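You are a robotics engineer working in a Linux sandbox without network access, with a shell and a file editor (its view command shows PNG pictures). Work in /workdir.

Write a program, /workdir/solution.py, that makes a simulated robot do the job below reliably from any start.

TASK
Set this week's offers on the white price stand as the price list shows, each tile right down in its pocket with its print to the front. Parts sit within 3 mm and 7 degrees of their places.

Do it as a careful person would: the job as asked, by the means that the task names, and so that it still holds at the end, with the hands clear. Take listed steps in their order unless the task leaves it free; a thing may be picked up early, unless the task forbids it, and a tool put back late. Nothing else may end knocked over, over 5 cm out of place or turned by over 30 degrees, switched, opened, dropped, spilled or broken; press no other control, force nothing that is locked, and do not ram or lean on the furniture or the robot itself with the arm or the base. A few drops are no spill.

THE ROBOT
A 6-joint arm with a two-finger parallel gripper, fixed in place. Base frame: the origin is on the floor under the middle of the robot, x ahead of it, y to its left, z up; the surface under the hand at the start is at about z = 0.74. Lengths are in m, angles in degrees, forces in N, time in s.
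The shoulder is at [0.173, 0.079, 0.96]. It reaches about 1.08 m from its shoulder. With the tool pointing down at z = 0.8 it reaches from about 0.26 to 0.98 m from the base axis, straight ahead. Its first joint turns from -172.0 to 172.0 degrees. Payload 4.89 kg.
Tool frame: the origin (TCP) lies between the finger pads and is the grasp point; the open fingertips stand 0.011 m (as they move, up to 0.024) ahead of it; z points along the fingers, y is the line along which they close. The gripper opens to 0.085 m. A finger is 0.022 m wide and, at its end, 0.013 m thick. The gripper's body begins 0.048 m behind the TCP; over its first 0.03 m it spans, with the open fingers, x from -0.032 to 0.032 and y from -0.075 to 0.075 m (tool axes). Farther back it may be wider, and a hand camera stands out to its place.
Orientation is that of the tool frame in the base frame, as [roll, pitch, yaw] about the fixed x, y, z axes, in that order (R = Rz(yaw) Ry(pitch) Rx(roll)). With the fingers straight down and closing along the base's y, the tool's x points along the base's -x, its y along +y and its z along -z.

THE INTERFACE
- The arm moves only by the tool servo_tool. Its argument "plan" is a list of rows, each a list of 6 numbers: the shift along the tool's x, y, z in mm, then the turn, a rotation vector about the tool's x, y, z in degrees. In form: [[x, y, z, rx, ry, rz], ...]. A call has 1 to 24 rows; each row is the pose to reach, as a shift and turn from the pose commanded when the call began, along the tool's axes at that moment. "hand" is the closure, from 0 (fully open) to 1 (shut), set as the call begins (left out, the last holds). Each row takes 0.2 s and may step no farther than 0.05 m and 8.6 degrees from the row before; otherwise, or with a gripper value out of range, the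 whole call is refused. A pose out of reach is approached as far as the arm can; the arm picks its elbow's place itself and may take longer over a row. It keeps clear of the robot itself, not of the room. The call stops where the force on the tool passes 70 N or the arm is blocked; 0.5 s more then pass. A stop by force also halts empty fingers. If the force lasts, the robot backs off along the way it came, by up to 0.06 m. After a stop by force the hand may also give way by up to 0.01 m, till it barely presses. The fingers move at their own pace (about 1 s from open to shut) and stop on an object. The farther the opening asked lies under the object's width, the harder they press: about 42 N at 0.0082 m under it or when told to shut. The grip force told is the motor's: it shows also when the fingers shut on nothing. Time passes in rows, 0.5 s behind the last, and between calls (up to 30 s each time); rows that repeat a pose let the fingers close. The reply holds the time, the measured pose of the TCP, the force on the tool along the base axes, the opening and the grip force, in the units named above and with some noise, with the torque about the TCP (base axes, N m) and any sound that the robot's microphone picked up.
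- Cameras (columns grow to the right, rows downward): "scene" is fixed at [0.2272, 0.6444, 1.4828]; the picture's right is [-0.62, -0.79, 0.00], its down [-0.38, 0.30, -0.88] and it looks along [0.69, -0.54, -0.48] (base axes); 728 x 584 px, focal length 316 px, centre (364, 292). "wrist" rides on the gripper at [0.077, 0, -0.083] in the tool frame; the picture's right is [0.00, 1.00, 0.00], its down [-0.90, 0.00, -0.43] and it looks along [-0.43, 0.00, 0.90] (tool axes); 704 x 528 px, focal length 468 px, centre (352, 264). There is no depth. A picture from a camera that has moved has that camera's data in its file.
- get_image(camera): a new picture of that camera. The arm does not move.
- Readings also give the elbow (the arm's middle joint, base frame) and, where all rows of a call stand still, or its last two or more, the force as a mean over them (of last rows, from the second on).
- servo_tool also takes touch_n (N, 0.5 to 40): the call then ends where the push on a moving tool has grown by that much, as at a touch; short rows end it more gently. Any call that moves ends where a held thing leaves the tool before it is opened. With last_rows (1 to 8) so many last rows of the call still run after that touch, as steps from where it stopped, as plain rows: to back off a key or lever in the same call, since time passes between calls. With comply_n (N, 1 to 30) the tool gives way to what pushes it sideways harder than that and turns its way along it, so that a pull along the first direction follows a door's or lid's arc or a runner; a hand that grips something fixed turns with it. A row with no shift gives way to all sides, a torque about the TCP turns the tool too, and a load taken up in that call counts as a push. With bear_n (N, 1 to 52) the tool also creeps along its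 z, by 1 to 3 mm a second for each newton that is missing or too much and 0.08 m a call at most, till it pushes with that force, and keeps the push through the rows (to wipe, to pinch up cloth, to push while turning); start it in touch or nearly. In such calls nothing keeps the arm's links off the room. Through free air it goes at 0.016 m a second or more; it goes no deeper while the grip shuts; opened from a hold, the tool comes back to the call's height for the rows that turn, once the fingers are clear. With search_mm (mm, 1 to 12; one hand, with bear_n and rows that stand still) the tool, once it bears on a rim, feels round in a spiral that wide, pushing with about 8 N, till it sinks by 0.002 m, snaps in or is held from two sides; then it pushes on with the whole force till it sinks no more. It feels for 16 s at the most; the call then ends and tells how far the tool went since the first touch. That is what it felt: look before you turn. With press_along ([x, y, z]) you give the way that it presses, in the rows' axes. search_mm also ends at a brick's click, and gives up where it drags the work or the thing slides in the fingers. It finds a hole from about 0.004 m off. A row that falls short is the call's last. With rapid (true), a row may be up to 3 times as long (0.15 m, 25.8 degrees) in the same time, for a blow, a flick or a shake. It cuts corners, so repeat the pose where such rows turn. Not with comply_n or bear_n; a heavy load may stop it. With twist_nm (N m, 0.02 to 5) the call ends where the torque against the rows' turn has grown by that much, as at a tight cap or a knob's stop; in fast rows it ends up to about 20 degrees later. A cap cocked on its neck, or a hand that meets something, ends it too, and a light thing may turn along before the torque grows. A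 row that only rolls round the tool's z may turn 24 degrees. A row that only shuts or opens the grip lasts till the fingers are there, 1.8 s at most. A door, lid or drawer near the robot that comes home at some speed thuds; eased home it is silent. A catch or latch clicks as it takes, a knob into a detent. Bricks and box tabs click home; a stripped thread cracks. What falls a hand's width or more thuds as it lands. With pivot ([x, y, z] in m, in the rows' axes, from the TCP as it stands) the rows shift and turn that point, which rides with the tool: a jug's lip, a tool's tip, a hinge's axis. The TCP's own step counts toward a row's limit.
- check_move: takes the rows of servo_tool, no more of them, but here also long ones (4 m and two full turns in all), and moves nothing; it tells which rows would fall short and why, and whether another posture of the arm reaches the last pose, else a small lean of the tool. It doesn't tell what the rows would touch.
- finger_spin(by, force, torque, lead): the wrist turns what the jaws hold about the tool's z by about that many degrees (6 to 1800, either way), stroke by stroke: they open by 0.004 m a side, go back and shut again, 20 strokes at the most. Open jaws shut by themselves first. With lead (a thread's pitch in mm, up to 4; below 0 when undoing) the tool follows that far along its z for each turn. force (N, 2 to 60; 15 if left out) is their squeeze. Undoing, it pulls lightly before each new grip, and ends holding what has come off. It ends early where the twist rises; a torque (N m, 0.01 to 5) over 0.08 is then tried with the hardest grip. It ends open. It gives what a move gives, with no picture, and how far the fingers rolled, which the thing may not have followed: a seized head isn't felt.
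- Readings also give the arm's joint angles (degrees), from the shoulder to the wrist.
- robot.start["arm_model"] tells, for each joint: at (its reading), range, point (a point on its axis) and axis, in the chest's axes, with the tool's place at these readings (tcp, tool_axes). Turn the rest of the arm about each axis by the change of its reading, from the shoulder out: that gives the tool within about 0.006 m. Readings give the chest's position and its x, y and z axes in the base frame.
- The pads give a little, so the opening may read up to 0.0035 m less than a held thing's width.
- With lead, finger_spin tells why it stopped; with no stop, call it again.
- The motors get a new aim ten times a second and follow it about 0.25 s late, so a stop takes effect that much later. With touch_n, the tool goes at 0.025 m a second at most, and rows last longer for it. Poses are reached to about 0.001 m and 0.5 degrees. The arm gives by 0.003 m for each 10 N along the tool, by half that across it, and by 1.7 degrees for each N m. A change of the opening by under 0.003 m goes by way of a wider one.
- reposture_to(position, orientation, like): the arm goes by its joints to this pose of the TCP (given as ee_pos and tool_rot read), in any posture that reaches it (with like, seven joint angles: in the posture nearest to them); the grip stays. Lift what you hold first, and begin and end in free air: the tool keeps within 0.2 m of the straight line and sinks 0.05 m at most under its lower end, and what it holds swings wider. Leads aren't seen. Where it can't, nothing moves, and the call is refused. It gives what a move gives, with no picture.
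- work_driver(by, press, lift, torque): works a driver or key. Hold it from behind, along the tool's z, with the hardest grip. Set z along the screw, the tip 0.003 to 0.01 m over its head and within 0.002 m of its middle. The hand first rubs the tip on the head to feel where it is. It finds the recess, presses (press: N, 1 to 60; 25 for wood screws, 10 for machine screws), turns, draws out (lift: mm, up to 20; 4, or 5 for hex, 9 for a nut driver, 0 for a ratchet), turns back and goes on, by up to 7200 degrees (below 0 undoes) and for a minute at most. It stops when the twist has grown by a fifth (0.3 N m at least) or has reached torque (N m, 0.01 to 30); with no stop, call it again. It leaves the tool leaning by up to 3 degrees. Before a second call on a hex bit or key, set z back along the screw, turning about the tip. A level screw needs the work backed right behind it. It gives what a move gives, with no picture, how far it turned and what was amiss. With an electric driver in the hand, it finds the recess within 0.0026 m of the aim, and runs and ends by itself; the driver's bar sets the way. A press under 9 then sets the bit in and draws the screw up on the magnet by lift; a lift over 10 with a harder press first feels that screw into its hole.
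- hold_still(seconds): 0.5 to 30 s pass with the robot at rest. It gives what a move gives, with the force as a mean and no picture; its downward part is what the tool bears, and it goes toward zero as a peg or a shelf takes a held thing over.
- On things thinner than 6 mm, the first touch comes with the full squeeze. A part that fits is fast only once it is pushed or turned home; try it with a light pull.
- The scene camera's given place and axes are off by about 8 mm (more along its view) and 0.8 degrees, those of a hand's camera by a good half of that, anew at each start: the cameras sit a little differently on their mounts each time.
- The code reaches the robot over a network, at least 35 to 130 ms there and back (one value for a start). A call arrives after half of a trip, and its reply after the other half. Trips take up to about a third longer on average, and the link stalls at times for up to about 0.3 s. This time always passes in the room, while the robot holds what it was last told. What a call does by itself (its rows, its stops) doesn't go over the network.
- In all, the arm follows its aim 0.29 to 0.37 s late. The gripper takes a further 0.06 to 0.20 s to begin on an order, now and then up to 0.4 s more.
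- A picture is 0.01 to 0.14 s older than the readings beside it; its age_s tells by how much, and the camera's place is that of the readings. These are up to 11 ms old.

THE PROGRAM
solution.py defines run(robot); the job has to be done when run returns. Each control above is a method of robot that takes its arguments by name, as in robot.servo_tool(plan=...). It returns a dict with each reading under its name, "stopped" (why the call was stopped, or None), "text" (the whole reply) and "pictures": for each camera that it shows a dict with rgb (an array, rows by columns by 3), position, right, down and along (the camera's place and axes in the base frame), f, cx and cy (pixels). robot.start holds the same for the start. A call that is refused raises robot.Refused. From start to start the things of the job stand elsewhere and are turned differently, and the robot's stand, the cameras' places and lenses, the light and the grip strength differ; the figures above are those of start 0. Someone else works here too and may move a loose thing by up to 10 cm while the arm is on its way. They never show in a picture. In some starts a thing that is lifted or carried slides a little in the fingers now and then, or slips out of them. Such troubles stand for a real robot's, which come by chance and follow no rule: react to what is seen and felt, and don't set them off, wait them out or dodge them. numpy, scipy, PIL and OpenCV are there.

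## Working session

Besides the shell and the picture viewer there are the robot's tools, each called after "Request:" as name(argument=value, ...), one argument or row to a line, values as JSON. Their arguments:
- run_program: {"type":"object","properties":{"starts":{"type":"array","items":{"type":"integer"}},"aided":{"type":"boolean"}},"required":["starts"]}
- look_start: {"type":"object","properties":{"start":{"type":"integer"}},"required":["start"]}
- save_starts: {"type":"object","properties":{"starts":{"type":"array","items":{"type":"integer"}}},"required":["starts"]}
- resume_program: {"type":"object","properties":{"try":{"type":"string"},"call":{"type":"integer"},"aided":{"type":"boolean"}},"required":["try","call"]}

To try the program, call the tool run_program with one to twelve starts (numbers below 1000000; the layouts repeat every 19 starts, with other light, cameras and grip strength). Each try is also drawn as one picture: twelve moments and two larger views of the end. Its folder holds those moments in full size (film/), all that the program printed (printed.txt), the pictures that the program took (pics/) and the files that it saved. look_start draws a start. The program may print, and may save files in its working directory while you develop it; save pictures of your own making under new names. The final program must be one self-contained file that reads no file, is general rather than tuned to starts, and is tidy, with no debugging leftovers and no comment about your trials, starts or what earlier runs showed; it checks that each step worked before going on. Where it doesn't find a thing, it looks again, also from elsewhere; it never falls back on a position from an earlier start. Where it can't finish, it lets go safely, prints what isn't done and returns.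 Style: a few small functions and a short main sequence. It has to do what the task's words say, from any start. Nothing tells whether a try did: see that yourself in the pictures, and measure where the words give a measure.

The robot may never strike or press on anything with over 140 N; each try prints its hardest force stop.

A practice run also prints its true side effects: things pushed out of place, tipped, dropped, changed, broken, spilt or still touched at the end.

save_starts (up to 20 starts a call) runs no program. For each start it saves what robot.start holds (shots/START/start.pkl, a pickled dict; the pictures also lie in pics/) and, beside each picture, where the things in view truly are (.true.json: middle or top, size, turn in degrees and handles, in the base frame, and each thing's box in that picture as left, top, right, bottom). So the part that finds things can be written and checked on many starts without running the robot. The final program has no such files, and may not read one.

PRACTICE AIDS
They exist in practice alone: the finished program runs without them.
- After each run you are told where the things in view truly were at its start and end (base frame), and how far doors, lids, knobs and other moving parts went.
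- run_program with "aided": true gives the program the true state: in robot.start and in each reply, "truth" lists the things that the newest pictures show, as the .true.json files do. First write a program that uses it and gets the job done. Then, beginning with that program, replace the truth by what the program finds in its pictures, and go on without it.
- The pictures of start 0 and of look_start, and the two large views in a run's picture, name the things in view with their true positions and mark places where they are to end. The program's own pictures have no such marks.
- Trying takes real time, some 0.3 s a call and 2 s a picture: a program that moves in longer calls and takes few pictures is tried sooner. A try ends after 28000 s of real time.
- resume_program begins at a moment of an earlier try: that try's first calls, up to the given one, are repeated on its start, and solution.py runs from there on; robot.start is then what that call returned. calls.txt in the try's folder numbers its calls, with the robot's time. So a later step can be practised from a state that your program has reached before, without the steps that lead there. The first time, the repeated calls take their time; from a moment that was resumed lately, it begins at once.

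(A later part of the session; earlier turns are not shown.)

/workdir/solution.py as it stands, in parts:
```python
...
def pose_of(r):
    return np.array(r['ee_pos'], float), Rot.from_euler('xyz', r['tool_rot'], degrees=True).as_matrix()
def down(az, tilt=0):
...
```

View /workdir/pics/a.png

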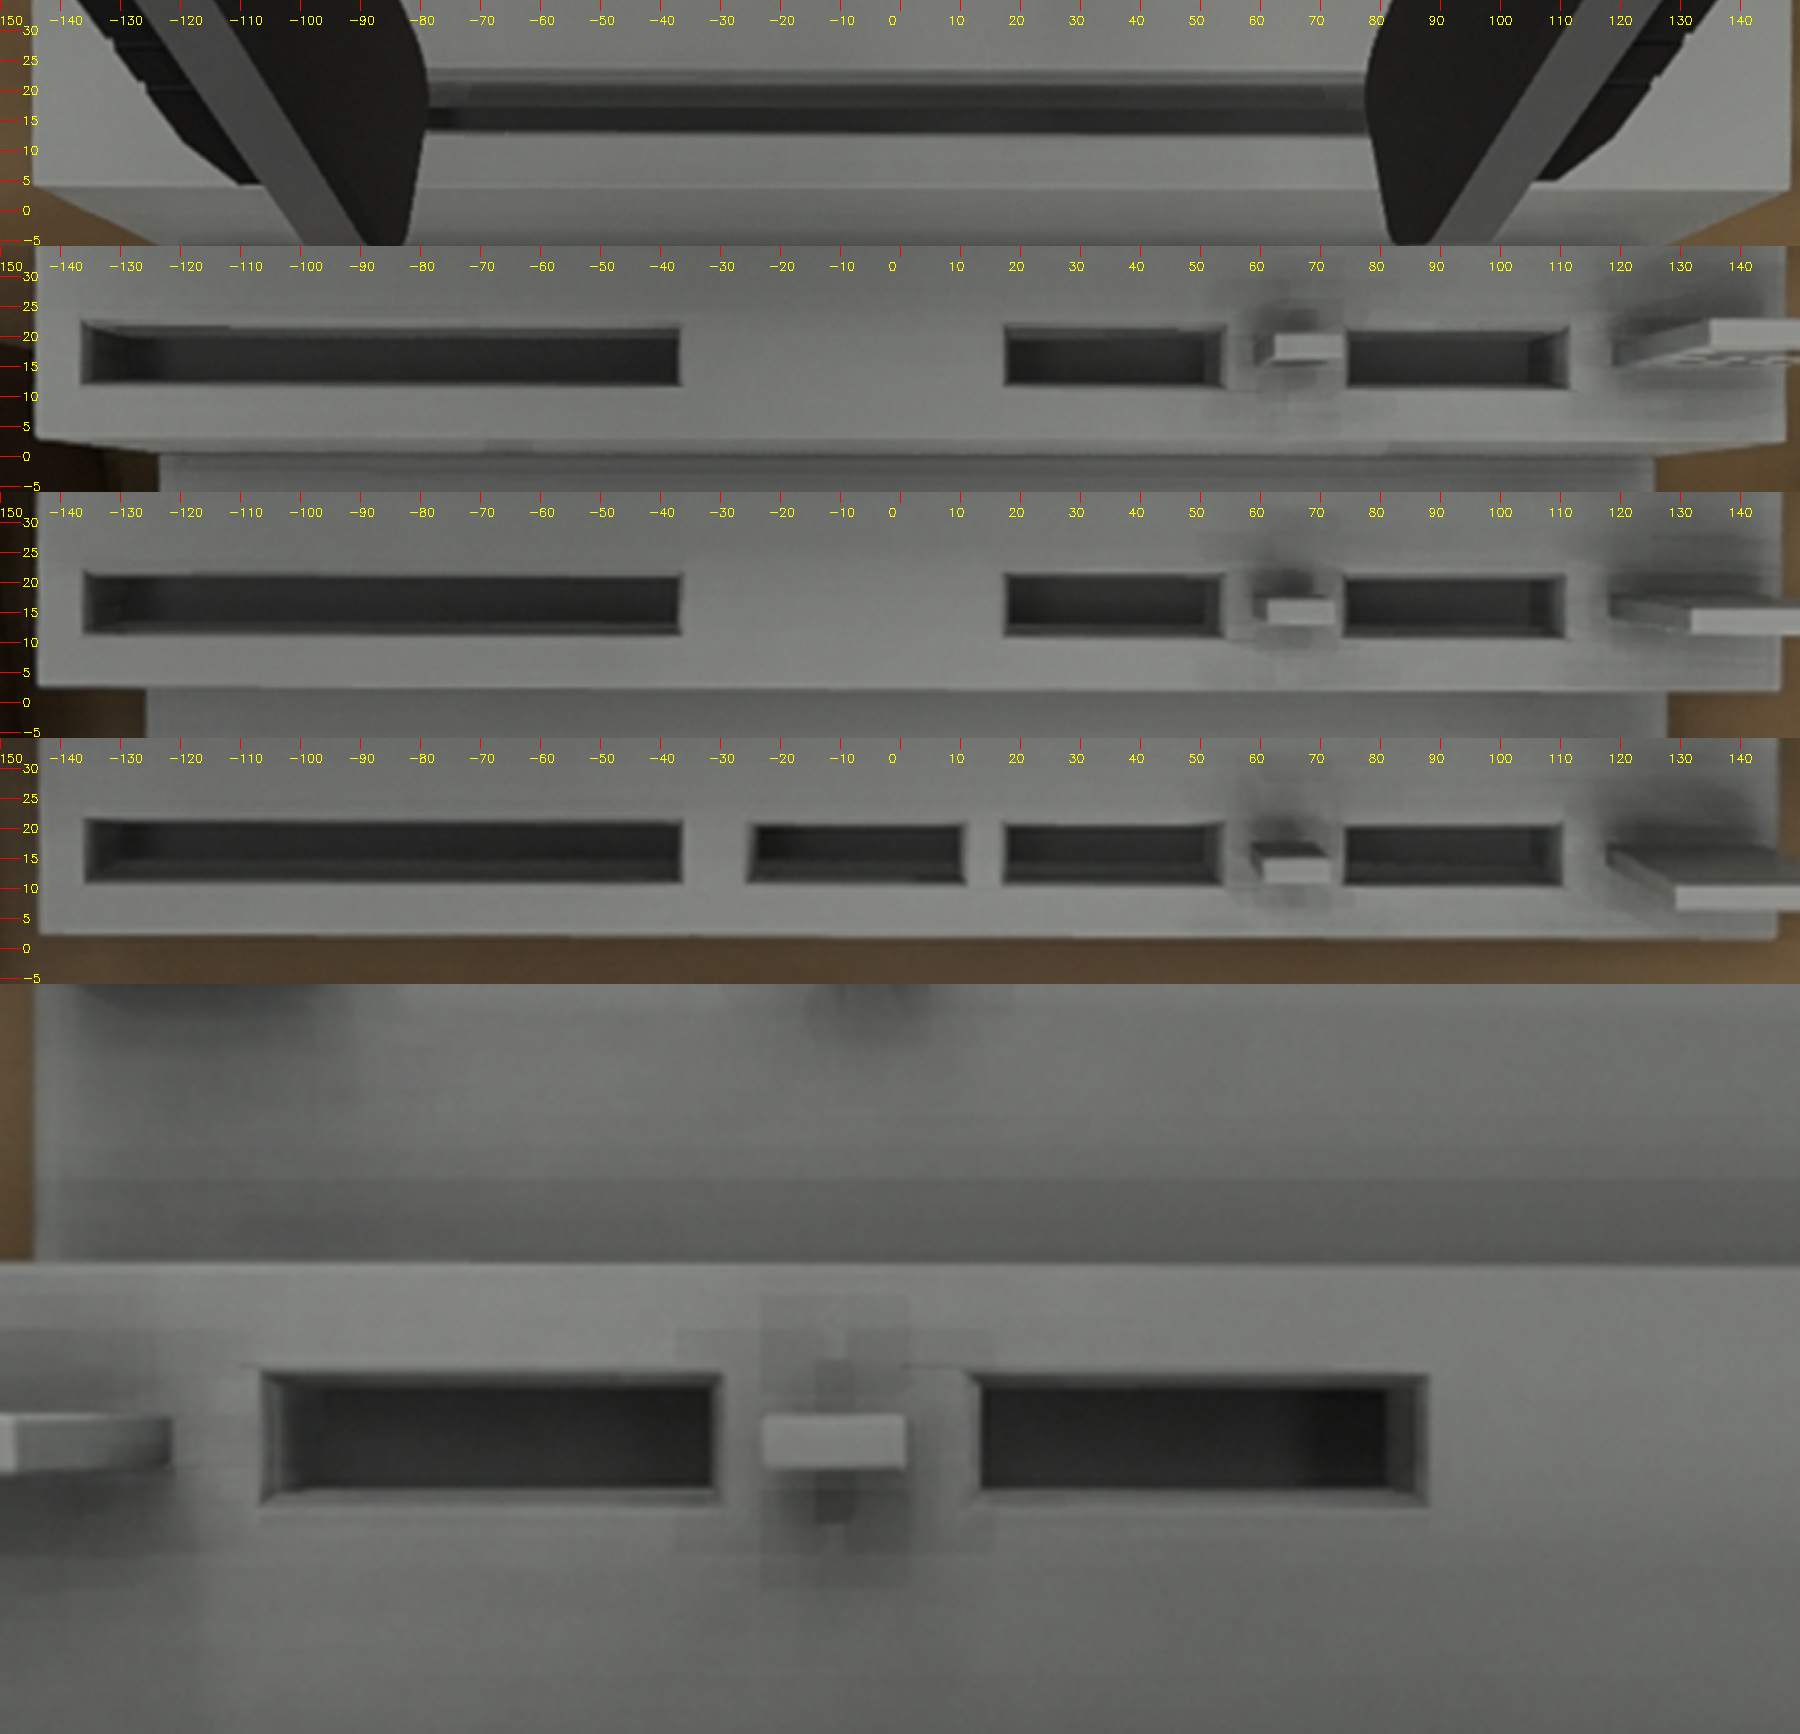

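```bash
cd /workdir; cat > dev/geo.py <<'E'
import pickle,numpy as np,cv2,sys
from scipy.spatial.transform import Rotation as Rot
from scipy.optimize import least_squares
np.set_printoptions(precision=2,suppress=True,linewidth=160)
def rect(u0,u1,v0,v1,z): 
    c=[(u0,v0,z),(u1,v0,z),(u1,v1,z),(u0,v1,z)]; return [(c[i],c[(i+1)%4]) for i in range(4)]
G0=dict(W=143.5,D=50,H=42,H0=26,pv=14,un=-86.5,u1=-8.5,u2=34,u3=90,uh=0,cw=1.2,cl=1.2)
def model(g):
    E=[];B=[];K=[]
    for k in range(4):
        v0=(k-2)*g['D'];v1=v0+g['D'];z=g['H0']+k*g['H'];W=g['W']
        B.append(((-W,v0,0),(W,v1,z)))
        e=rect(-W,W,v0,v1,z)
        if k<3: del e[2]
        zb=0 if k==0 else z-g['H']
        e+=[((s*W,v0,zb),(s*W,v0,z)) for s in (-1,1)]
        if k==3: e+=[((s*W,v1,0),(s*W,v1,z)) for s in (-1,1)]
        E+=e;K+=[0]*len(e)
        P=[(g['uh'],85)] if k==3 else [(g['un'],48),(g['u2'],17),(g['u3'],17)]+[(g['u1'],17)]*(k==0)
        for u,w in P:
            E+=rect(u-w-g['cl'],u+w+g['cl'],v0+g['pv']-4-g['cw'],v0+g['pv']+4+g['cw'],z);K+=[1]*4
        if k<3:
            B.append(((57,v0+12,z),(67,v0+16,z+14)));B.append(((115,v0+12,z),(140,v0+16,z+32)))
    return np.array(E,float),np.array(B,float),np.array(K)
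E0,B0,K0=model(G0)
idx=[];tt=[]
for i,(a,b) in enumerate(E0):
    Ln=np.linalg.norm(b-a);n=max(1,int((Ln-4)/3));idx+=[i]*n;tt+=list((2+(np.arange(n)+.5)/n*(Ln-4))/Ln)
idx=np.array(idx);tt=np.array(tt)[:,None]
def pts(g):
    E=model(g)[0];return E[idx,0]*(1-tt)+E[idx,1]*tt
T=(E0[idx,1]-E0[idx,0]);T/=np.linalg.norm(T,axis=1)[:,None]
def cam(p,h):
    R=np.column_stack([p['right'],p['down'],p['along']]);R=Rot.from_matrix(R).as_matrix()
    return p['position']*1000+R@h[:3],R@Rot.from_rotvec(h[3:6],degrees=True).as_matrix()
def Rz(a): return Rot.from_euler('z',a,degrees=True).as_matrix()
def proj(p,h,X):
    C,R=cam(p,h);Q=(X-C)@R;x=Q[:,:2]/Q[:,2:]
    x=x*(1+h[7]*1e-2*(x**2).sum(1,keepdims=True))
    return x*(p['f']+h[6])+[p['cx']-.5,p['cy']-.5]
def hidden(C,P,B):
    d=P-C;d=np.where(abs(d)<1e-9,1e-9,d)
    t0=(B[:,None,0]+.3-C)/d;t1=(B[:,None,1]-.3-C)/d
    lo=np.minimum(t0,t1).max(2);hi=np.maximum(t0,t1).min(2)
    return ((lo<hi)&(lo<1)&(hi>0)).any(0)
def measure(p,h,o,g,rad):
    P=pts(g);Ro=Rz(o[3]);X=P@Ro.T+o[:3];C,_=cam(p,h)
    q=proj(p,h,X);t=proj(p,h,X+T@Ro.T)-q;t/=np.linalg.norm(t,axis=1)[:,None];n=t[:,::-1]*[1,-1]
    ok=~hidden(Ro.T@(C-o[:3]),P,B0)&(q>8).all(1)&(q<[696,520]).all(1)&~((q[:,1]>345)&(abs(q[:,0]-352)>150))
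    i=np.where(ok)[0];s=np.arange(-rad-1.5,rad+1.51,.25)
    im=cv2.GaussianBlur(p['rgb'].astype('f4'),(0,0),.6)
    pr=0
    for a in (-1.5,-.5,.5,1.5):
        m=(q[i,None]+n[i,None]*s[:,None]+t[i,None]*a).astype('f4');pr=pr+cv2.remap(im,m[...,0],m[...,1],cv2.INTER_CUBIC)/4
    G=np.linalg.norm(pr[:,4:]-pr[:,:-4],axis=2);s=s[2:-2]
    pk=np.zeros_like(G,bool);pk[:,1:-1]=(G[:,1:-1]>=G[:,2:])&(G[:,1:-1]>G[:,:-2])
    j=(G*pk*np.exp(-.5*(s/rad)**2)).argmax(1).clip(2,len(s)-3);r=np.arange(len(i))
    a,b,c=G[r,j-2],G[r,j],G[r,j+2];d=s[j]+.5*np.clip(.5*(a-c)/np.minimum(a-2*b+c,-1e-6),-1,1)
    k=(b>4)&pk[r,j]
    return i[k],(q[i]+n[i]*d[:,None])[k],n[i][k]
runs=[]
for s in (0,1,14):
    L=[r for r in pickle.load(open(f'runs/005_start{s}/log.pkl','rb')) if r['tag']=='stand']
    t=[t for t in L[0]['truth'] if t['name']=='price stand'][0]
    runs.append(([r['pictures']['wrist'] for r in L],np.r_[np.zeros(8),np.array(t['centre'][:2])*1000,740,t['yaw']]))
keys=list(G0)
def solve(x,free,rad,sc):
    def un(x): return dict(zip(keys,x[:len(keys)])),x[len(keys):].reshape(-1,12)
    g,Y=un(x);M=[[measure(p,y[:8],y[8:],g,rad) for p in r[0]] for r,y in zip(runs,Y)]
    def res(z,split=False):
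        xx=x.copy();xx[free]=z;g,Y=un(xx);P=pts(g);out=[]
        for r,y,m in zip(runs,Y,M):
            X=P@Rz(y[11]).T+y[8:11]
            for p,(i,q,n) in zip(r[0],m): out.append(((proj(p,y[:8],X[i])-q)*n).sum(1)*(1 if split else np.where(K0[idx[i]],.4,1)))
        return out if split else np.concatenate(out)
    z=least_squares(res,x[free],loss='cauchy',f_scale=sc,max_nfev=15).x
    o=res(z,True);x=x.copy();x[free]=z
    print(rad,np.array([np.median(abs(a)) for a in o]))
    return x,un(x),M,o
x=np.r_[list(G0.values()),np.concatenate([r[1] for r in runs])]
fr=np.r_[np.zeros(len(keys)),np.tile([1]*6+[0,0]+[1]*4,3)].astype(bool)
for rad,sc in ((14,3),(8,2),(4,1),(2,.5)): x,(g,Y),M,o=solve(x,fr,rad,sc)
print(Y)
fr[:len(keys)]=True;fr[3]=False
for rad,sc in ((2,.5),(1.5,.3)): x,(g,Y),M,o=solve(x,fr,rad,sc)
print({k:round(float(v),2) for k,v in g.items()});print(Y)
fr[len(keys):]=True
for rad,sc in ((2,.5),(1.5,.3)): x,(g,Y),M,o=solve(x,fr,rad,sc)
print({k:round(float(v),2) for k,v in g.items()});print(Y);print(np.array([r[1][8:] for r in runs]))
E
time python3 dev/geo.py
```

```text
14 [0.28 0.5  0.35 0.41 0.5  0.94 0.53 0.28 0.25 0.38 0.35 0.32 0.34 0.2  0.39 0.27 0.31 0.49 0.31 0.33 0.43 0.37 0.26 0.32 0.55 0.24 0.3  0.32 0.5  0.29 0.31
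 0.44 0.36]
8 [0.17 0.36 0.31 0.17 0.28 0.22 0.23 0.13 0.22 0.36 0.36 0.17 0.35 0.15 0.28 0.3  0.2  0.25 0.19 0.29 0.43 0.4  0.24 0.26 0.34 0.27 0.24 0.25 0.24 0.16 0.24
 0.43 0.34]
4 [0.17 0.32 0.29 0.17 0.28 0.22 0.22 0.13 0.21 0.4  0.36 0.17 0.32 0.15 0.28 0.28 0.21 0.21 0.19 0.28 0.48 0.43 0.24 0.24 0.32 0.26 0.24 0.25 0.21 0.17 0.23
 0.48 0.35]
2 [0.17 0.27 0.27 0.17 0.28 0.22 0.22 0.13 0.21 0.39 0.31 0.16 0.3  0.14 0.28 0.27 0.21 0.19 0.19 0.28 0.42 0.42 0.23 0.23 0.31 0.26 0.24 0.24 0.21 0.16 0.23
 0.47 0.35]
[[   1.05   -2.06    4.4     0.28    0.06    0.14    0.      0.    627.32 -218.19  739.26  -95.31]
 [  -3.06   -1.1     1.43    0.12    0.63   -0.15    0.      0.    621.13 -166.03  739.37  -86.8 ]
 [  -0.77   -0.72   -0.78    0.33   -0.35    0.45    0.      0.    655.38 -169.85  739.8   -81.05]]
2 [0.17 0.22 0.28 0.15 0.27 0.18 0.26 0.17 0.18 0.25 0.32 0.17 0.3  0.19 0.31 0.24 0.16 0.28 0.19 0.28 0.27 0.3  0.25 0.2  0.33 0.28 0.22 0.21 0.26 0.2  0.19
 0.31 0.32]
1.5 [0.19 0.21 0.27 0.15 0.27 0.17 0.26 0.17 0.18 0.24 0.29 0.18 0.29 0.19 0.3  0.24 0.16 0.27 0.18 0.26 0.27 0.28 0.24 0.2  0.32 0.28 0.22 0.21 0.26 0.2  0.2
 0.31 0.31]
{'W': 143.26, 'D': 49.95, 'H': 41.98, 'H0': 26.0, 'pv': 13.83, 'un': -86.62, 'u1': -8.5, 'u2': 33.44, 'u3': 89.65, 'uh': -0.37, 'cw': 1.11, 'cl': 1.04}
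[[   1.01   -2.05    4.83    0.29    0.07    0.13    0.      0.    627.34 -218.19  739.23  -95.3 ]
 [  -3.     -1.08    1.83    0.13    0.62   -0.15    0.      0.    621.15 -166.05  739.34  -86.8 ]
 [  -0.75   -0.71   -0.32    0.34   -0.35    0.45    0.      0.    655.41 -169.85  739.75  -81.06]]
2 [0.18 0.21 0.29 0.15 0.26 0.17 0.28 0.18 0.18 0.26 0.29 0.19 0.27 0.2  0.3  0.23 0.16 0.28 0.2  0.26 0.29 0.27 0.24 0.2  0.33 0.29 0.23 0.22 0.26 0.21 0.2
 0.32 0.35]
1.5 [0.18 0.2  0.28 0.16 0.26 0.17 0.27 0.18 0.18 0.25 0.28 0.19 0.26 0.2  0.3  0.24 0.17 0.27 0.19 0.25 0.28 0.25 0.23 0.19 0.33 0.29 0.23 0.21 0.26 0.21 0.19
 0.31 0.32]
{'W': 143.12, 'D': 49.88, 'H': 41.95, 'H0': 26.0, 'pv': 13.81, 'un': -86.52, 'u1': -8.5, 'u2': 33.36, 'u3': 89.54, 'uh': -0.36, 'cw': 1.1, 'cl': 1.0}
[[   1.01   -2.07    5.24    0.29    0.07    0.13    0.21   -0.27  627.34 -218.19  739.25  -95.3 ]
 [  -3.03   -1.09    1.95    0.13    0.62   -0.15    0.74   -0.36  621.16 -166.05  739.38  -86.8 ]
 [  -0.74   -0.74   -0.3     0.33   -0.35    0.44    0.78   -0.24  655.42 -169.84  739.8   -81.05]]
[[ 628. -218.  740.  -95.]
 [ 621. -166.  740.  -87.]
 [ 655. -169.  740.  -81.]]
real	0m53.385s
user	1m1.042s
sys	0m1.263s
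```

```bash
cd /workdir; python3 - <<'E'
import pickle,numpy as np
from scipy.spatial.transform import Rotation as Rot
np.set_printoptions(precision=4,suppress=True)
for s in range(0,19,3):
    st=pickle.load(open(f'shots/{s}/start.pkl','rb'));p=st['pictures']['wrist']
    R=Rot.from_euler('xyz',st['tool_rot'],degrees=True).as_matrix()
    print(R.T@(p['position']-st['ee_pos']),R.T@p['along'],R.T@p['right'])
E
cat > dev/core.py <<'E'
import pickle
import cv2
import numpy as np
from scipy.optimize import least_squares
from scipy.spatial.transform import Rotation

TABLE_Z = 740.0
TREAD, RISE, FIRST_RISE = 50.0, 42.0, 26.0
POCKET_BACK, POCKET_DEPTH, THICK = 14.0, 14.0, 8.0
DIGIT, PLATE, HEADER = (34.0, 56.0), (96.0, 56.0), (170.0, 66.0)
TIP = 24.0


def frame(position=(0, 0, 0), turn=(0, 0, 0)):
    T = np.eye(4)
    T[:3, :3] = Rotation.from_rotvec(turn, degrees=True).as_matrix()
    T[:3, 3] = position
    return T


def apply(T, points):
    return np.asarray(points) @ T[:3, :3].T + T[:3, 3]


inv = np.linalg.inv


def offset(a, b):
    d = inv(a) @ b
    return np.r_[d[:3, 3], Rotation.from_matrix(d[:3, :3]).as_rotvec(degrees=True)]


def downward(position, heading, tilt=0):
    return frame(position, (0, 0, heading)) @ frame(turn=(180, 0, 0)) @ frame(turn=(0, -tilt, 0))


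def rim(u0, u1, v0, v1, z):
    c = [(u0, v0, z), (u1, v0, z), (u1, v1, z), (u0, v1, z)]
    return [(c[i], c[(i + 1) % 4]) for i in range(4)]


def sample(edges, pitch=3.0):
    points, tangents = [], []
    for a, b in np.array(edges, float):
        length = np.linalg.norm(b - a)
        t = (b - a) / length
        s = np.linspace(2, length - 2, max(2, int(length / pitch)))
        points.append(a + s[:, None] * t)
        tangents.append(np.tile(t, (len(s), 1)))
    return np.vstack(points), np.vstack(tangents)


def hidden(eye, points, boxes):
    boxes = np.array(boxes, float)
    ray = points - eye + 1e-9
    t0, t1 = (boxes[:, None, 0] + 0.3 - eye) / ray, (boxes[:, None, 1] - 0.3 - eye) / ray
    near, far = np.minimum(t0, t1).max(2), np.maximum(t0, t1).min(2)
    return ((near < far) & (near < 1) & (far > 0)).any(0)


class Rack:
    def __init__(self, name, half, steps, pockets, full):
        self.name, self.half, self.steps, self.pockets = name, half, steps, pockets
        self.filled = set(pockets) if full else set()
        self.pose = None

    def foot(self, pocket):
        row, u, _ = pocket
        return np.array([u, (row - self.steps / 2) * TREAD + POCKET_BACK, FIRST_RISE + row * RISE - POCKET_DEPTH])

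    def shape(self):
        edges, boxes, w = [], [], self.half
        for row in range(self.steps):
            v, z, last = (row - self.steps / 2) * TREAD, FIRST_RISE + row * RISE, row == self.steps - 1
            boxes.append(((-w, v, 0), (w, v + TREAD, z)))
            edges += [e for i, e in enumerate(rim(-w, w, v, v + TREAD, z)) if i != 2 or last]
            edges += [((u, v, max(0, z - RISE)), (u, v, z)) for u in (-w, w)]
            if last:
                edges += [((u, v + TREAD, 0), (u, v + TREAD, z)) for u in (-w, w)]
            elif self.name == 'stand':
                boxes += [((57, v + 12, z), (67, v + 16, z + 14)), ((115, v + 12, z), (140, v + 16, z + 32))]
        for pocket in self.pockets:
            (u, v, z), (width, height) = self.foot(pocket), pocket[2]
            u0, u1, v0, v1 = u - width / 2, u + width / 2, v - THICK / 2, v + THICK / 2
            if pocket in self.filled:
                boxes.append(((u0, v0, z), (u1, v1, z + height)))
                top = rim(u0, u1, v0, v1, z + height)
                edges += top + [(a, (*a[:2], z + POCKET_DEPTH)) for a, _ in top]
            elif self.name == 'stand':
                edges += rim(u0 - 1.1, u1 + 1.1, v0 - 1.1, v1 + 1.1, z + POCKET_DEPTH)
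        return (*sample(edges), boxes)


def make_racks():
    stand = [(3, 0, HEADER), (0, -8.5, DIGIT)] + [(row, u, size) for row in range(3) for u, size in ((-86.5, PLATE), (33.5, DIGIT), (89.5, DIGIT))]
    digits = [(row, u, DIGIT) for row in range(2) for u in range(-90, 91, 45)]
    names = [(2, 0, HEADER)] + [(row, u, PLATE) for row in range(2) for u in (-55, 55)]
    return Rack('stand', 143.5, 4, stand, False), Rack('digit holder', 116, 2, digits, True), Rack('name holder', 114, 3, names, True)


def camera_frame(picture):
    T = np.eye(4)
    T[:3, :3] = Rotation.from_matrix(np.column_stack([picture[k] for k in ('right', 'down', 'along')])).as_matrix()
    T[:3, 3] = np.array(picture['position']) * 1000
    return T


class Shot:
    def __init__(self, picture, tool, mount, opening):
        self.rgb = picture['rgb']
        self.smooth = cv2.GaussianBlur(self.rgb.astype('f4'), (0, 0), 0.6)
        self.f, self.centre = picture['f'], np.array([picture['cx'], picture['cy']]) - 0.5
        self.tool, self.mount = tool, mount
        w = opening / 2
        tip = TIP - 13 * (opening / 85) ** 2
        fingers = [((-13, w - 2, -60), (13, w + 19, tip + 3)), ((-18, w - 2, -60), (18, w + 38, tip - 33)), ((-22, w - 2, -70), (22, 78, tip - 48))]
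        self.blocks = fingers + [((a[0], -b[1], a[2]), (b[0], -a[1], b[2])) for a, b in fingers]

    @property
    def camera(self):
        return self.tool @ self.mount

    def project(self, points, camera=None):
        q = apply(inv(self.camera if camera is None else camera), points)
        return q[..., :2] / np.maximum(q[..., 2:], 1) * self.f + self.centre

    def sees(self, points):
        q = self.project(points)
        inside = (q > 6).all(1) & (q < np.array(self.rgb.shape[1::-1]) - 7).all(1)
        return inside & ~hidden(self.mount[:3, 3], apply(inv(self.tool), points), self.blocks)

    def edges(self, pose, shape, radius):
        points, tangents, boxes = shape
        world = apply(pose, points)
        keep = self.sees(world) & ~hidden(apply(inv(pose), self.camera[:3, 3]), points, boxes)
        points, q = points[keep], self.project(world[keep])
        if not keep.any():
            return points, q, q, 0
        t = self.project(apply(pose, points + tangents[keep])) - q
        t /= np.linalg.norm(t, axis=1, keepdims=True) + 1e-9
        n = t[:, ::-1] * [1, -1]
        s = np.arange(-radius - 1.5, radius + 1.6, 0.5)
        profile = 0
        for along in (-1.5, -0.5, 0.5, 1.5):
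            at = (q[:, None] + n[:, None] * s[:, None] + t[:, None] * along).astype('f4')
            profile = profile + cv2.remap(self.smooth, at, None, cv2.INTER_CUBIC, borderMode=cv2.BORDER_REPLICATE) / 4
        slope, s = np.linalg.norm(profile[:, 2:] - profile[:, :-2], axis=2), s[2:-2]
        a, b, c = slope[:, :-2], slope[:, 1:-1], slope[:, 2:]
        peaks = np.sqrt(b) * ((b > a) & (b >= c) & (b > 3)) * np.exp(-0.5 * (s / radius) ** 2)
        best = np.arange(len(q)), peaks.argmax(1)
        d = s[best[1]] + 0.25 * (a - c)[best] / np.minimum((a - 2 * b + c)[best], -1e-6)
        found = peaks[best] > 0
        return points[found], (q + n * d[:, None])[found], n[found], len(q)


def fit(views, shape, start, radii):
    """views(x) -> [(shot, camera, pose)]"""
    x = np.array(start, float)
    for radius in radii:
        matches = []
        for shot, mount, pose in views(x):
            shot.mount = mount
            matches.append(shot.edges(pose, shape, radius))

        def misses(x):
            return np.concatenate([((shot.project(apply(pose, p), shot.tool @ mount) - q) * n).sum(1)
                                   for (shot, mount, pose), (p, q, n, _) in zip(views(x), matches)])
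        if len(misses(x)) < 20:
            return x, 0.0
        x = least_squares(misses, x, loss='cauchy', f_scale=radius / 5, max_nfev=12, diff_step=None).x
    return x, (abs(misses(x)) < 0.8).sum() / sum(m[3] for m in matches)


def refine(rack, shot, guess, radii=(12, 7, 4, 2, 2)):
    def pose(x):
        return guess @ frame((x[0], x[1], 0), (0, 0, x[2]))
    x, quality = fit(lambda x: [(shot, shot.mount, pose(x))], rack.shape(), np.zeros(3), radii)
    return pose(x), quality


def calibrate(stand, shots):
    mount, guess = shots[0].mount, stand.pose

    def views(x):
        return [(shot, mount @ frame(x[:3], x[3:6]), guess @ frame(x[6:9], (0, 0, x[9]))) for shot in shots]
    x, quality = fit(views, stand.shape(), np.zeros(10), (14, 10, 6, 4, 2, 2))
    return (*views(x)[0][1:], quality)


class Arm:
    def __init__(self, robot):
        self.robot, self.state = robot, robot.start
        self.given_mount = inv(self.pose) @ camera_frame(robot.start['pictures']['wrist'])
        self.mount = self.given_mount
        self.log = []

    @property
    def pose(self):
        T = frame(np.array(self.state['ee_pos']) * 1000)
        T[:3, :3] = Rotation.from_euler('xyz', self.state['tool_rot'], degrees=True).as_matrix()
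        return T

    @property
    def opening(self):
        return self.state['gripper_width'] * 1000

    def move(self, goal, step=35, **options):
        while True:
            d = offset(self.pose, goal)
            n = int(max(np.linalg.norm(d[:3]) / step, np.linalg.norm(d[3:]) / 8)) + 1
            rows = [(d * k / n).tolist() for k in range(1, n + 1)][:23]
            self.state = self.robot.servo_tool(plan=rows + rows[-1:], **options)
            if n <= 23 or self.state['stopped']:
                return not self.state['stopped']

    def grip(self, opening):
        self.state = self.robot.servo_tool(plan=[[0] * 6] * 2, hand=1 - opening / 85)

    def shot(self, tag=''):
        r = self.robot.get_image(camera='wrist')
        picture = r['pictures']['wrist']
        self.truth = {t['name']: t for t in r.get('truth', [])}
        self.log.append(dict(tag=tag, picture=picture, state={k: v for k, v in self.state.items() if k not in ('pictures', 'truth')}, mount=self.mount, given=self.given_mount, truth=self.truth))
        return Shot(picture, camera_frame(picture) @ inv(self.given_mount), self.mount, self.opening)

    def look_at(self, target, distance, heading, tilt=0, tag=''):
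        goal = downward((0, 0, 0), heading, tilt)
        goal[:3, 3] = target - apply(goal @ self.mount, (0, 0, distance))
        self.move(goal)
        return self.shot(tag)


def yaw(pose):
    return np.degrees(np.arctan2(pose[1, 0], pose[0, 0]))
E
cat dev/core.py > solution.py; cat >> solution.py <<'E'

OUT = []
def say(*a):
    OUT.append(' '.join(str(np.round(x, 2)) if isinstance(x, (np.ndarray, float)) else str(x) for x in a))
def settle(arm, goal, n=3):
    e = [offset(goal, arm.pose)]
    for _ in range(n):
        arm.move(goal); e.append(offset(goal, arm.pose))
    say('settle', *[x for x in e])
def grasp_pose(rack, pocket, depth, up=0, du=0):
    return rack.pose @ downward(rack.foot(pocket) + [du, 0, pocket[2][1] - depth + TIP + up], 180)
def run(robot):
    np.set_printoptions(suppress=True, linewidth=200)
    try: main(robot)
    finally: open('out.txt', 'w').write('\n'.join(OUT))
def main(robot):
    arm = Arm(robot)
    stand, digits, names = make_racks()
    stand.pose = frame((628, -218, 740), (0, 0, -95)); digits.pose = frame((557, -555, 740), (0, 0, -104)); names.pose = frame((589, 80, 740), (0, 0, -87))
    c = apply(stand.pose, (0, 0, 90))
    shots = [arm.look_at(c, d, h, t) for d, h, t in ((330, 180, 15), (330, 230, 0), (300, 160, -20), (330, 110, 0), (330, 50, 0))]
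    arm.mount, stand.pose, q = calibrate(stand, shots)
    say('calib', offset(arm.given_mount, arm.mount), stand.pose[:3, 3], yaw(stand.pose), q)
    for rack, pocket in ((digits, (0, 90, DIGIT)), (names, (1, -55, PLATE)), (names, (0, -55, PLATE))):
        g = grasp_pose(rack, pocket, 0); g[2, 3] = 1020
        arm.move(g); arm.grip(16)
        rack.pose, q = refine(rack, arm.shot('high'), rack.pose); say(rack.name, rack.pose[:3, 3], yaw(rack.pose), q)
        arm.move(grasp_pose(rack, pocket, 0, 60))
        rack.pose, q = refine(rack, arm.shot('low'), rack.pose); say(rack.name, rack.pose[:3, 3], yaw(rack.pose), q)
        g = grasp_pose(rack, pocket, 0, 3); arm.move(g); settle(arm, g)
        arm.move(grasp_pose(rack, pocket, 30), step=3, touch_n=2)
        say('touch at depth', offset(grasp_pose(rack, pocket, 0), arm.pose), arm.state['text'])
        arm.shot('touch')
        g[2, 3] = 1020; arm.move(g)
    for rack, pocket, to in ((digits, (1, -45, DIGIT), (0, -8.5, DIGIT)), (names, (1, -55, PLATE), (0, -86.5, PLATE)), (names, (2, 0, HEADER), (3, 0, HEADER))):
        depth = 12
        g = grasp_pose(rack, pocket, 0); g[2, 3] = 1050
        arm.move(g); arm.grip(16)
        g = grasp_pose(rack, pocket, 0, 3); arm.move(g); settle(arm, g, 1)
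        g = grasp_pose(rack, pocket, depth); arm.move(g, touch_n=3); say('at grasp', offset(g, arm.pose), arm.state['stopped'])
        arm.grip(0); say('gripped', offset(g, arm.pose), arm.state['text'])
        arm.move(grasp_pose(rack, pocket, depth, 20), step=5); say('lifted', arm.state['force'], arm.opening)
        rack.filled.remove(pocket)
        g[2, 3] = 1050; arm.move(g); arm.shot('held')
        g = grasp_pose(stand, to, depth); g[2, 3] = 1050; arm.move(g)
        p, q = refine(stand, arm.shot('over'), stand.pose); say('stand', offset(stand.pose, p), q)
        arm.move(grasp_pose(stand, to, depth, 50))
        p, q = refine(stand, arm.shot('near'), stand.pose); say('stand', offset(stand.pose, p), q); stand.pose = p
        g = grasp_pose(stand, to, depth, 17); arm.move(g); settle(arm, g, 2)
        arm.move(grasp_pose(stand, to, depth, -3), step=2, touch_n=5)
        say('inserted', offset(grasp_pose(stand, to, depth), arm.pose), arm.state['text'])
        arm.grip(16); stand.filled.add(to)
        g[2, 3] = 1050; arm.move(g); arm.shot('after')
    pickle.dump(arm.log, open('log.pkl', 'wb'))
E
```

```text
[ 0.0774 -0.0003 -0.0831] [-0.4306  0.0007  0.9026] [-0.001   1.     -0.0013]
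[ 0.0771 -0.0002 -0.0826] [-0.4319  0.0007  0.9019] [-0.001   1.     -0.0013]
[ 0.0762 -0.0002 -0.0828] [-0.4306  0.0017  0.9025] [ 0.0021  1.     -0.0009]
[ 0.0762  0.     -0.0826] [-0.4294 -0.0003  0.9031] [0.0002 1.     0.0004]
[ 0.076  -0.0001 -0.0828] [-0.4316 -0.0006  0.9021] [0.0007 1.     0.001 ]
[ 0.0774  0.     -0.083 ] [-0.4303 -0.0008  0.9027] [-0.0012  1.      0.0002]
[ 0.0773  0.0007 -0.0829] [-0.4298 -0.0001  0.9029] [-0.0004  1.     -0.0001]
```

Request:
run_program(
  starts=[0],
  aided=true,
)

```text
start 0: the program ran to its end; ended at 144 s after 106 calls; force stops 0; side effects: none; picture: runs/006_start0/film.png
truly, at the start (base frame, m): price stand middle [0.628, -0.218, 0.816], turned -95.0 degrees; six cans nameplate middle [0.575, 0.134, 0.822], turned -87.0 degrees; number one tile middle [0.582, -0.515, 0.822], turned -104.0 degrees; number two tile middle [0.5, -0.633, 0.78], turned -104.0 degrees; number nine tile middle [0.593, -0.471, 0.822], turned -104.0 degrees; mint water nameplate middle [0.525, 0.131, 0.78], turned -87.0 degrees; number three tile middle [0.533, -0.502, 0.78], turned -104.0 degrees; number eight tile middle [0.57, -0.558, 0.822], turned -104.0 degrees; green tea nameplate middle [0.581, 0.024, 0.822], turned -87.0 degrees; number four tile middle [0.559, -0.602, 0.822], turned -104.0 degrees; number five tile middle [0.511, -0.59, 0.78], turned -104.0 degrees; offer header middle [0.628, 0.082, 0.869], turned -87.0 degrees; number seven tile middle [0.544, -0.459, 0.78], turned -104.0 degrees; number zero tile middle [0.522, -0.546, 0.78], turned -104.0 degrees; digit holder middle [0.557, -0.555, 0.774], turned -104.0 degrees; number six tile middle [0.548, -0.646, 0.822], turned -104.0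 degrees
truly, at the end (base frame, m): price stand middle [0.628, -0.218, 0.816], turned -95.0 degrees; six cans nameplate middle [0.55, -0.125, 0.78], turned -95.0 degrees; number one tile middle [0.543, -0.202, 0.78], turned -95.0 degrees; number two tile middle [0.5, -0.633, 0.78], turned -104.0 degrees; number nine tile middle [0.592, -0.471, 0.822], turned -104.0 degrees; mint water nameplate middle [0.525, 0.131, 0.78], turned -87.0 degrees; number three tile middle [0.533, -0.502, 0.78], turned -104.0 degrees; number eight tile middle [0.57, -0.558, 0.822], turned -104.0 degrees; green tea nameplate middle [0.581, 0.024, 0.822], turned -87.0 degrees; number four tile middle [0.559, -0.602, 0.822], turned -104.0 degrees; number five tile middle [0.511, -0.59, 0.78], turned -104.0 degrees; offer header middle [0.627, 0.082, 0.869], turned -87.0 degrees; price list middle [0.895, -0.412, 0.953], turned -90.0 degrees; number seven tile middle [0.544, -0.459, 0.78], turned -104.0 degrees; jasmine tea nameplate middle [0.531, 0.021, 0.78], turned -87.0 degrees; name holder middle [0.589, 0.08, 0.795], turned -87.0 degrees
```

```bash
cd /workdir; d=$(ls -d runs/* | tail -1); grep -v -E "^(chest|elbow|joint|clock|ee_pos|tool_rot)" $d/out.txt
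```

```text
calib [ 0.75 -2.32  3.93  0.21  0.09  0.09] [ 627.22 -218.3   739.85] -95.28 0.93
digit holder [ 556.43 -554.64  740.  ] -104.28 0.9
digit holder [ 556.43 -554.57  740.  ] -104.18 0.79
settle [ 0.6   1.11  1.3   0.    0.4  -0.08] [-1.44 -0.02  0.2   0.2  -0.1  -0.08] [-0.3   0.41 -0.8  -0.3  -0.3   0.42] [-0.01 -0.49  0.2   0.2  -0.1  -0.08]
touch at depth [-0.35 -1.43 29.9  -0.1   0.4  -0.08] clock: 28.4
force: [0.5, 0.3, 0.3]
ft_torque: [0.01, -0.01, 0.02]
gripper_width: 0.0163
grasp_force: 0.6
stopped in row 12: the force on the tool changed by as much as was asked; the commanded pose now lies on the row's line, as far along as the tool got
name holder [588.47  79.89 740.  ] -86.81 0.93
name holder [588.57  79.76 740.  ] -86.84 0.79
settle [-0.54  1.12  0.4   0.4  -0.1  -0.14] [-0.76 -0.3   0.1  -0.4  -0.    0.36] [-0.12 -0.97  0.4  -0.   -0.4  -0.14] [-0.31 -1.08 -0.7   0.    0.3  -0.14]
touch at depth [ 1.49  0.73 29.7   0.    0.3  -0.14] clock: 46.8
force: [0.1, -0.5, -0.4]
ft_torque: [0.0, -0.02, 0.0]
gripper_width: 0.0163
grasp_force: 0.0
stopped in row 13: the force on the tool changed by as much as was asked; the commanded pose now lies on the row's line, as far along as the tool got
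name holder [588.43  79.98 740.  ] -86.8 0.8
name holder [588.55  79.84 740.  ] -86.8 0.93
settle [ 1.59 -0.69 -0.6  -0.    0.   -0.2 ] [0.2  0.73 0.8  0.   0.   0.4 ] [-0.01 -0.78 -0.5  -0.    0.   -0.1 ] [ 0.21  0.63  0.6  -0.    0.   -0.1 ]
touch at depth [ 0.12  0.43 29.7  -0.    0.   -0.1 ] clock: 61.1
force: [0.2, 0.1, -0.4]
ft_torque: [0.0, 0.02, -0.02]
gripper_width: 0.0163
grasp_force: 0.2
stopped in row 12: the force on the tool changed by as much as was asked; the commanded pose now lies on the row's line, as far along as the tool got
settle [ 2.64  1.57  3.3  -0.1  -0.2   0.02] [-0.49 -1.04 -1.1  -0.1  -0.2   0.02]
at grasp [-0.71 -1.09  0.    0.4   0.    0.02] None
gripped [-0.74 -0.77  0.    0.1   0.5   0.02] clock: 75.3
force: [0.9, 0.0, -0.1]
mean force: [0.88, 0.0, -0.13]
ft_torque: [0.03, -0.12, 0.0]
gripper_width: 0.0081
grasp_force: 41.6
lifted [1.0, -0.1, -0.9] 8.1
stand [-0.09 -0.08  0.    0.    0.    0.04] 0.86
stand [0.28 0.09 0.   0.   0.   0.13] 0.73
settle [ 0.03 -0.7   0.75 -0.1   0.2  -0.05] [ 0.35  0.58 -0.05 -0.1   0.2  -0.05] [ 0.76 -0.36 -0.25  0.2  -0.3  -0.05]
inserted [  1.06   0.72 -11.75  -0.    -0.3   -0.05] clock: 89.0
force: [0.5, -0.5, 0.2]
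ft_torque: [-0.01, 0.01, -0.01]
gripper_width: 0.0081
grasp_force: 41.9
stopped in row 6: the force on the tool changed by as much as was asked; the commanded pose now lies on the row's line, as far along as the tool got
settle [ 4.04 -1.38 -1.3  -0.    0.2   0.1 ] [-0.66  0.36  0.6   0.3  -0.2   0.1 ]
at grasp [-1.43 -0.18  0.3  -0.1   0.2   0.1 ] None
gripped [-1.43 -0.18  0.3  -0.1   0.2   0.1 ] clock: 102.5
force: [0.0, -0.5, 0.5]
mean force: [-0.07, -0.14, -0.07]
ft_torque: [0.02, 0.04, 0.01]
gripper_width: 0.008
grasp_force: 42.0
lifted [0.1, 0.8, 0.1] 8.0
stand [-0.24 -0.17  0.    0.    0.   -0.09] 0.72
stand [-0.17  0.08  0.    0.    0.   -0.08] 0.58
settle [-1.07 -1.22  0.35  0.1   0.1   0.27] [ 0.64 -0.17  1.45  0.1   0.1   0.27] [ 0.43 -0.25  0.45  0.4  -0.3  -0.23]
inserted [  0.06   0.08 -12.45  -0.2   -0.4   -0.23] clock: 116.0
force: [-0.2, -2.6, 0.3]
ft_torque: [-0.11, 0.04, 0.01]
gripper_width: 0.008
grasp_force: 41.4
stopped in row 5: the force on the tool changed by as much as was asked; the commanded pose now lies on the row's line, as far along as the tool got
settle [-1.34  2.24 -1.5   0.2  -0.1  -0.  ] [ 0.58  0.04  0.5   0.2  -0.1  -0.  ]
at grasp [  0.88   0.16 -11.9    0.1   -0.1   -0.  ] stopped in row 1: the force on the tool changed by as much as was asked; the commanded pose now lies on the row's line, as far along as the tool got
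gripped [  0.98   0.16 -12.     0.1   -0.1   -0.  ] clock: 128.2
force: [0.8, 0.3, 1.8]
mean force: [0.0, -0.19, 0.62]
ft_torque: [0.01, -0.01, -0.01]
gripper_width: 0.0
grasp_force: 32.2
lifted [-0.2, 0.6, 0.5] 0.0
stand [-0.43 -0.38  0.    0.    0.    0.03] 0.93
stand [-0.29 -0.11  0.    0.    0.    0.04] 0.86
settle [-0.02  0.58 -1.55 -0.   -0.1  -0.19] [-0.02  0.58 -0.35 -0.   -0.1  -0.09] [-0.97  0.17  0.55  0.1  -0.1  -0.09]
inserted [ 0.27 -1.65  2.15  0.1  -0.1  -0.09] clock: 141.3
force: [0.1, 0.4, 0.4]
ft_torque: [0.02, 0.01, 0.01]
gripper_width: 0.0
grasp_force: 33.2
```

```bash
cd /workdir; cat > dev/mont.py <<'E'
import pickle,sys,numpy as np,cv2
def mont(ims,out,cols=4,w=500,labels=None,gain=1.3):
    h=int(w*ims[0].shape[0]/ims[0].shape[1]);rows=-(-len(ims)//cols);M=np.zeros((rows*h,cols*w,3),'u1')
    for i,im in enumerate(ims):
        t=cv2.resize(np.clip(im*gain,0,255).astype('u1'),(w,h),interpolation=cv2.INTER_AREA if w<im.shape[1] else cv2.INTER_CUBIC)
        if labels: cv2.putText(t,str(labels[i]),(4,14),0,.5,(255,255,0))
        M[i//cols*h:i//cols*h+h,i%cols*w:i%cols*w+w]=t
    cv2.imwrite(out,M[...,::-1])
if __name__=='__main__':
    L=pickle.load(open(sys.argv[1]+'/log.pkl','rb'));I=[int(a) for a in sys.argv[2].split(',')]
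    mont([L[i]['picture']['rgb'] for i in I],'pics/a.png',int(sys.argv[3]),int(sys.argv[4]),[f"{i} {L[i]['tag']}" for i in I])
E
python3 dev/mont.py runs/006_start0 6,7,10,13,14,16,17,18,20,21,22,23 4 480
```

```text
(no output)
```

View /workdir/pics/a.png

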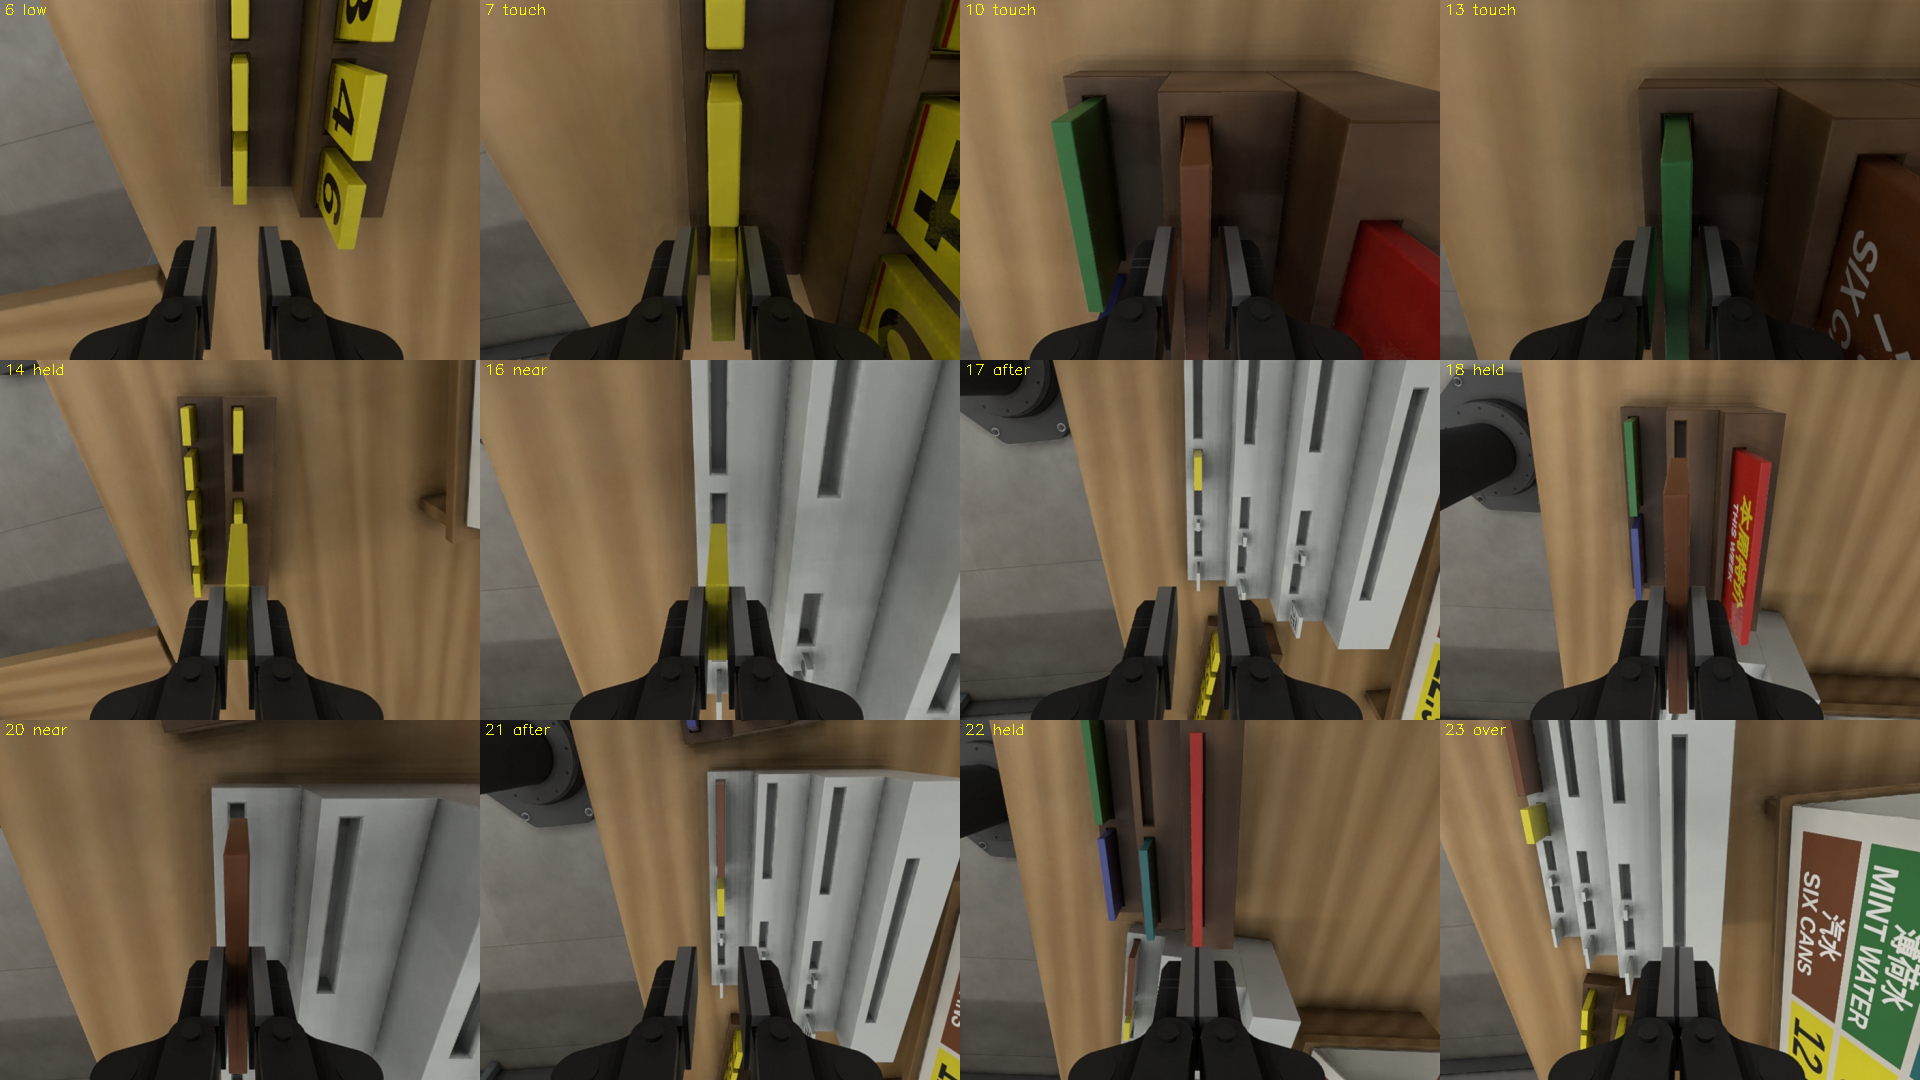

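```bash
cd /workdir; cat > dev/say.py <<'E'

OUT = []
def say(*a):
    OUT.append(' '.join(str(np.round(x, 2)) if isinstance(x, (np.ndarray, float)) else str(x) for x in a))
def run(robot):
    np.set_printoptions(suppress=True, linewidth=200)
    try: main(robot)
    finally: open('out.txt', 'w').write('\n'.join(OUT))
E
cat dev/core.py dev/say.py > solution.py; cat >> solution.py <<'E'
def main(robot):
    arm = Arm(robot)
    g = downward((550, -200, 1000), 90); arm.move(g)
    def seq(name, row, n):
        o = []
        for _ in range(n):
            arm.state = robot.servo_tool(plan=[row]); o.append(offset(g, arm.pose))
        say(name); say(np.array(o).T)
    seq('zero', [0] * 6, 4)
    seq('x', [0.2, 0, 0, 0, 0, 0], 10); seq('-x', [-0.2, 0, 0, 0, 0, 0], 10)
    seq('y', [0, 0.2, 0, 0, 0, 0], 10); seq('-y', [0, -0.6, 0, 0, 0, 0], 6)
    seq('rz', [0, 0, 0, 0, 0, 0.1], 8); seq('rx', [0, 0, 0, 0.1, 0, 0], 8)
    for tn in (2, 3, 4):
        for step in (3, 15):
            o = []
            for k in range(5):
                arm.move(g); arm.move(g @ frame((0, 0, 15)), step=step, touch_n=tn)
                o.append((round(offset(g, arm.pose)[2], 1), (arm.state['stopped'] or '')[11:17]))
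            say(tn, step, [(float(a), b) for a, b in o])
E
```

```text
(no output)
```

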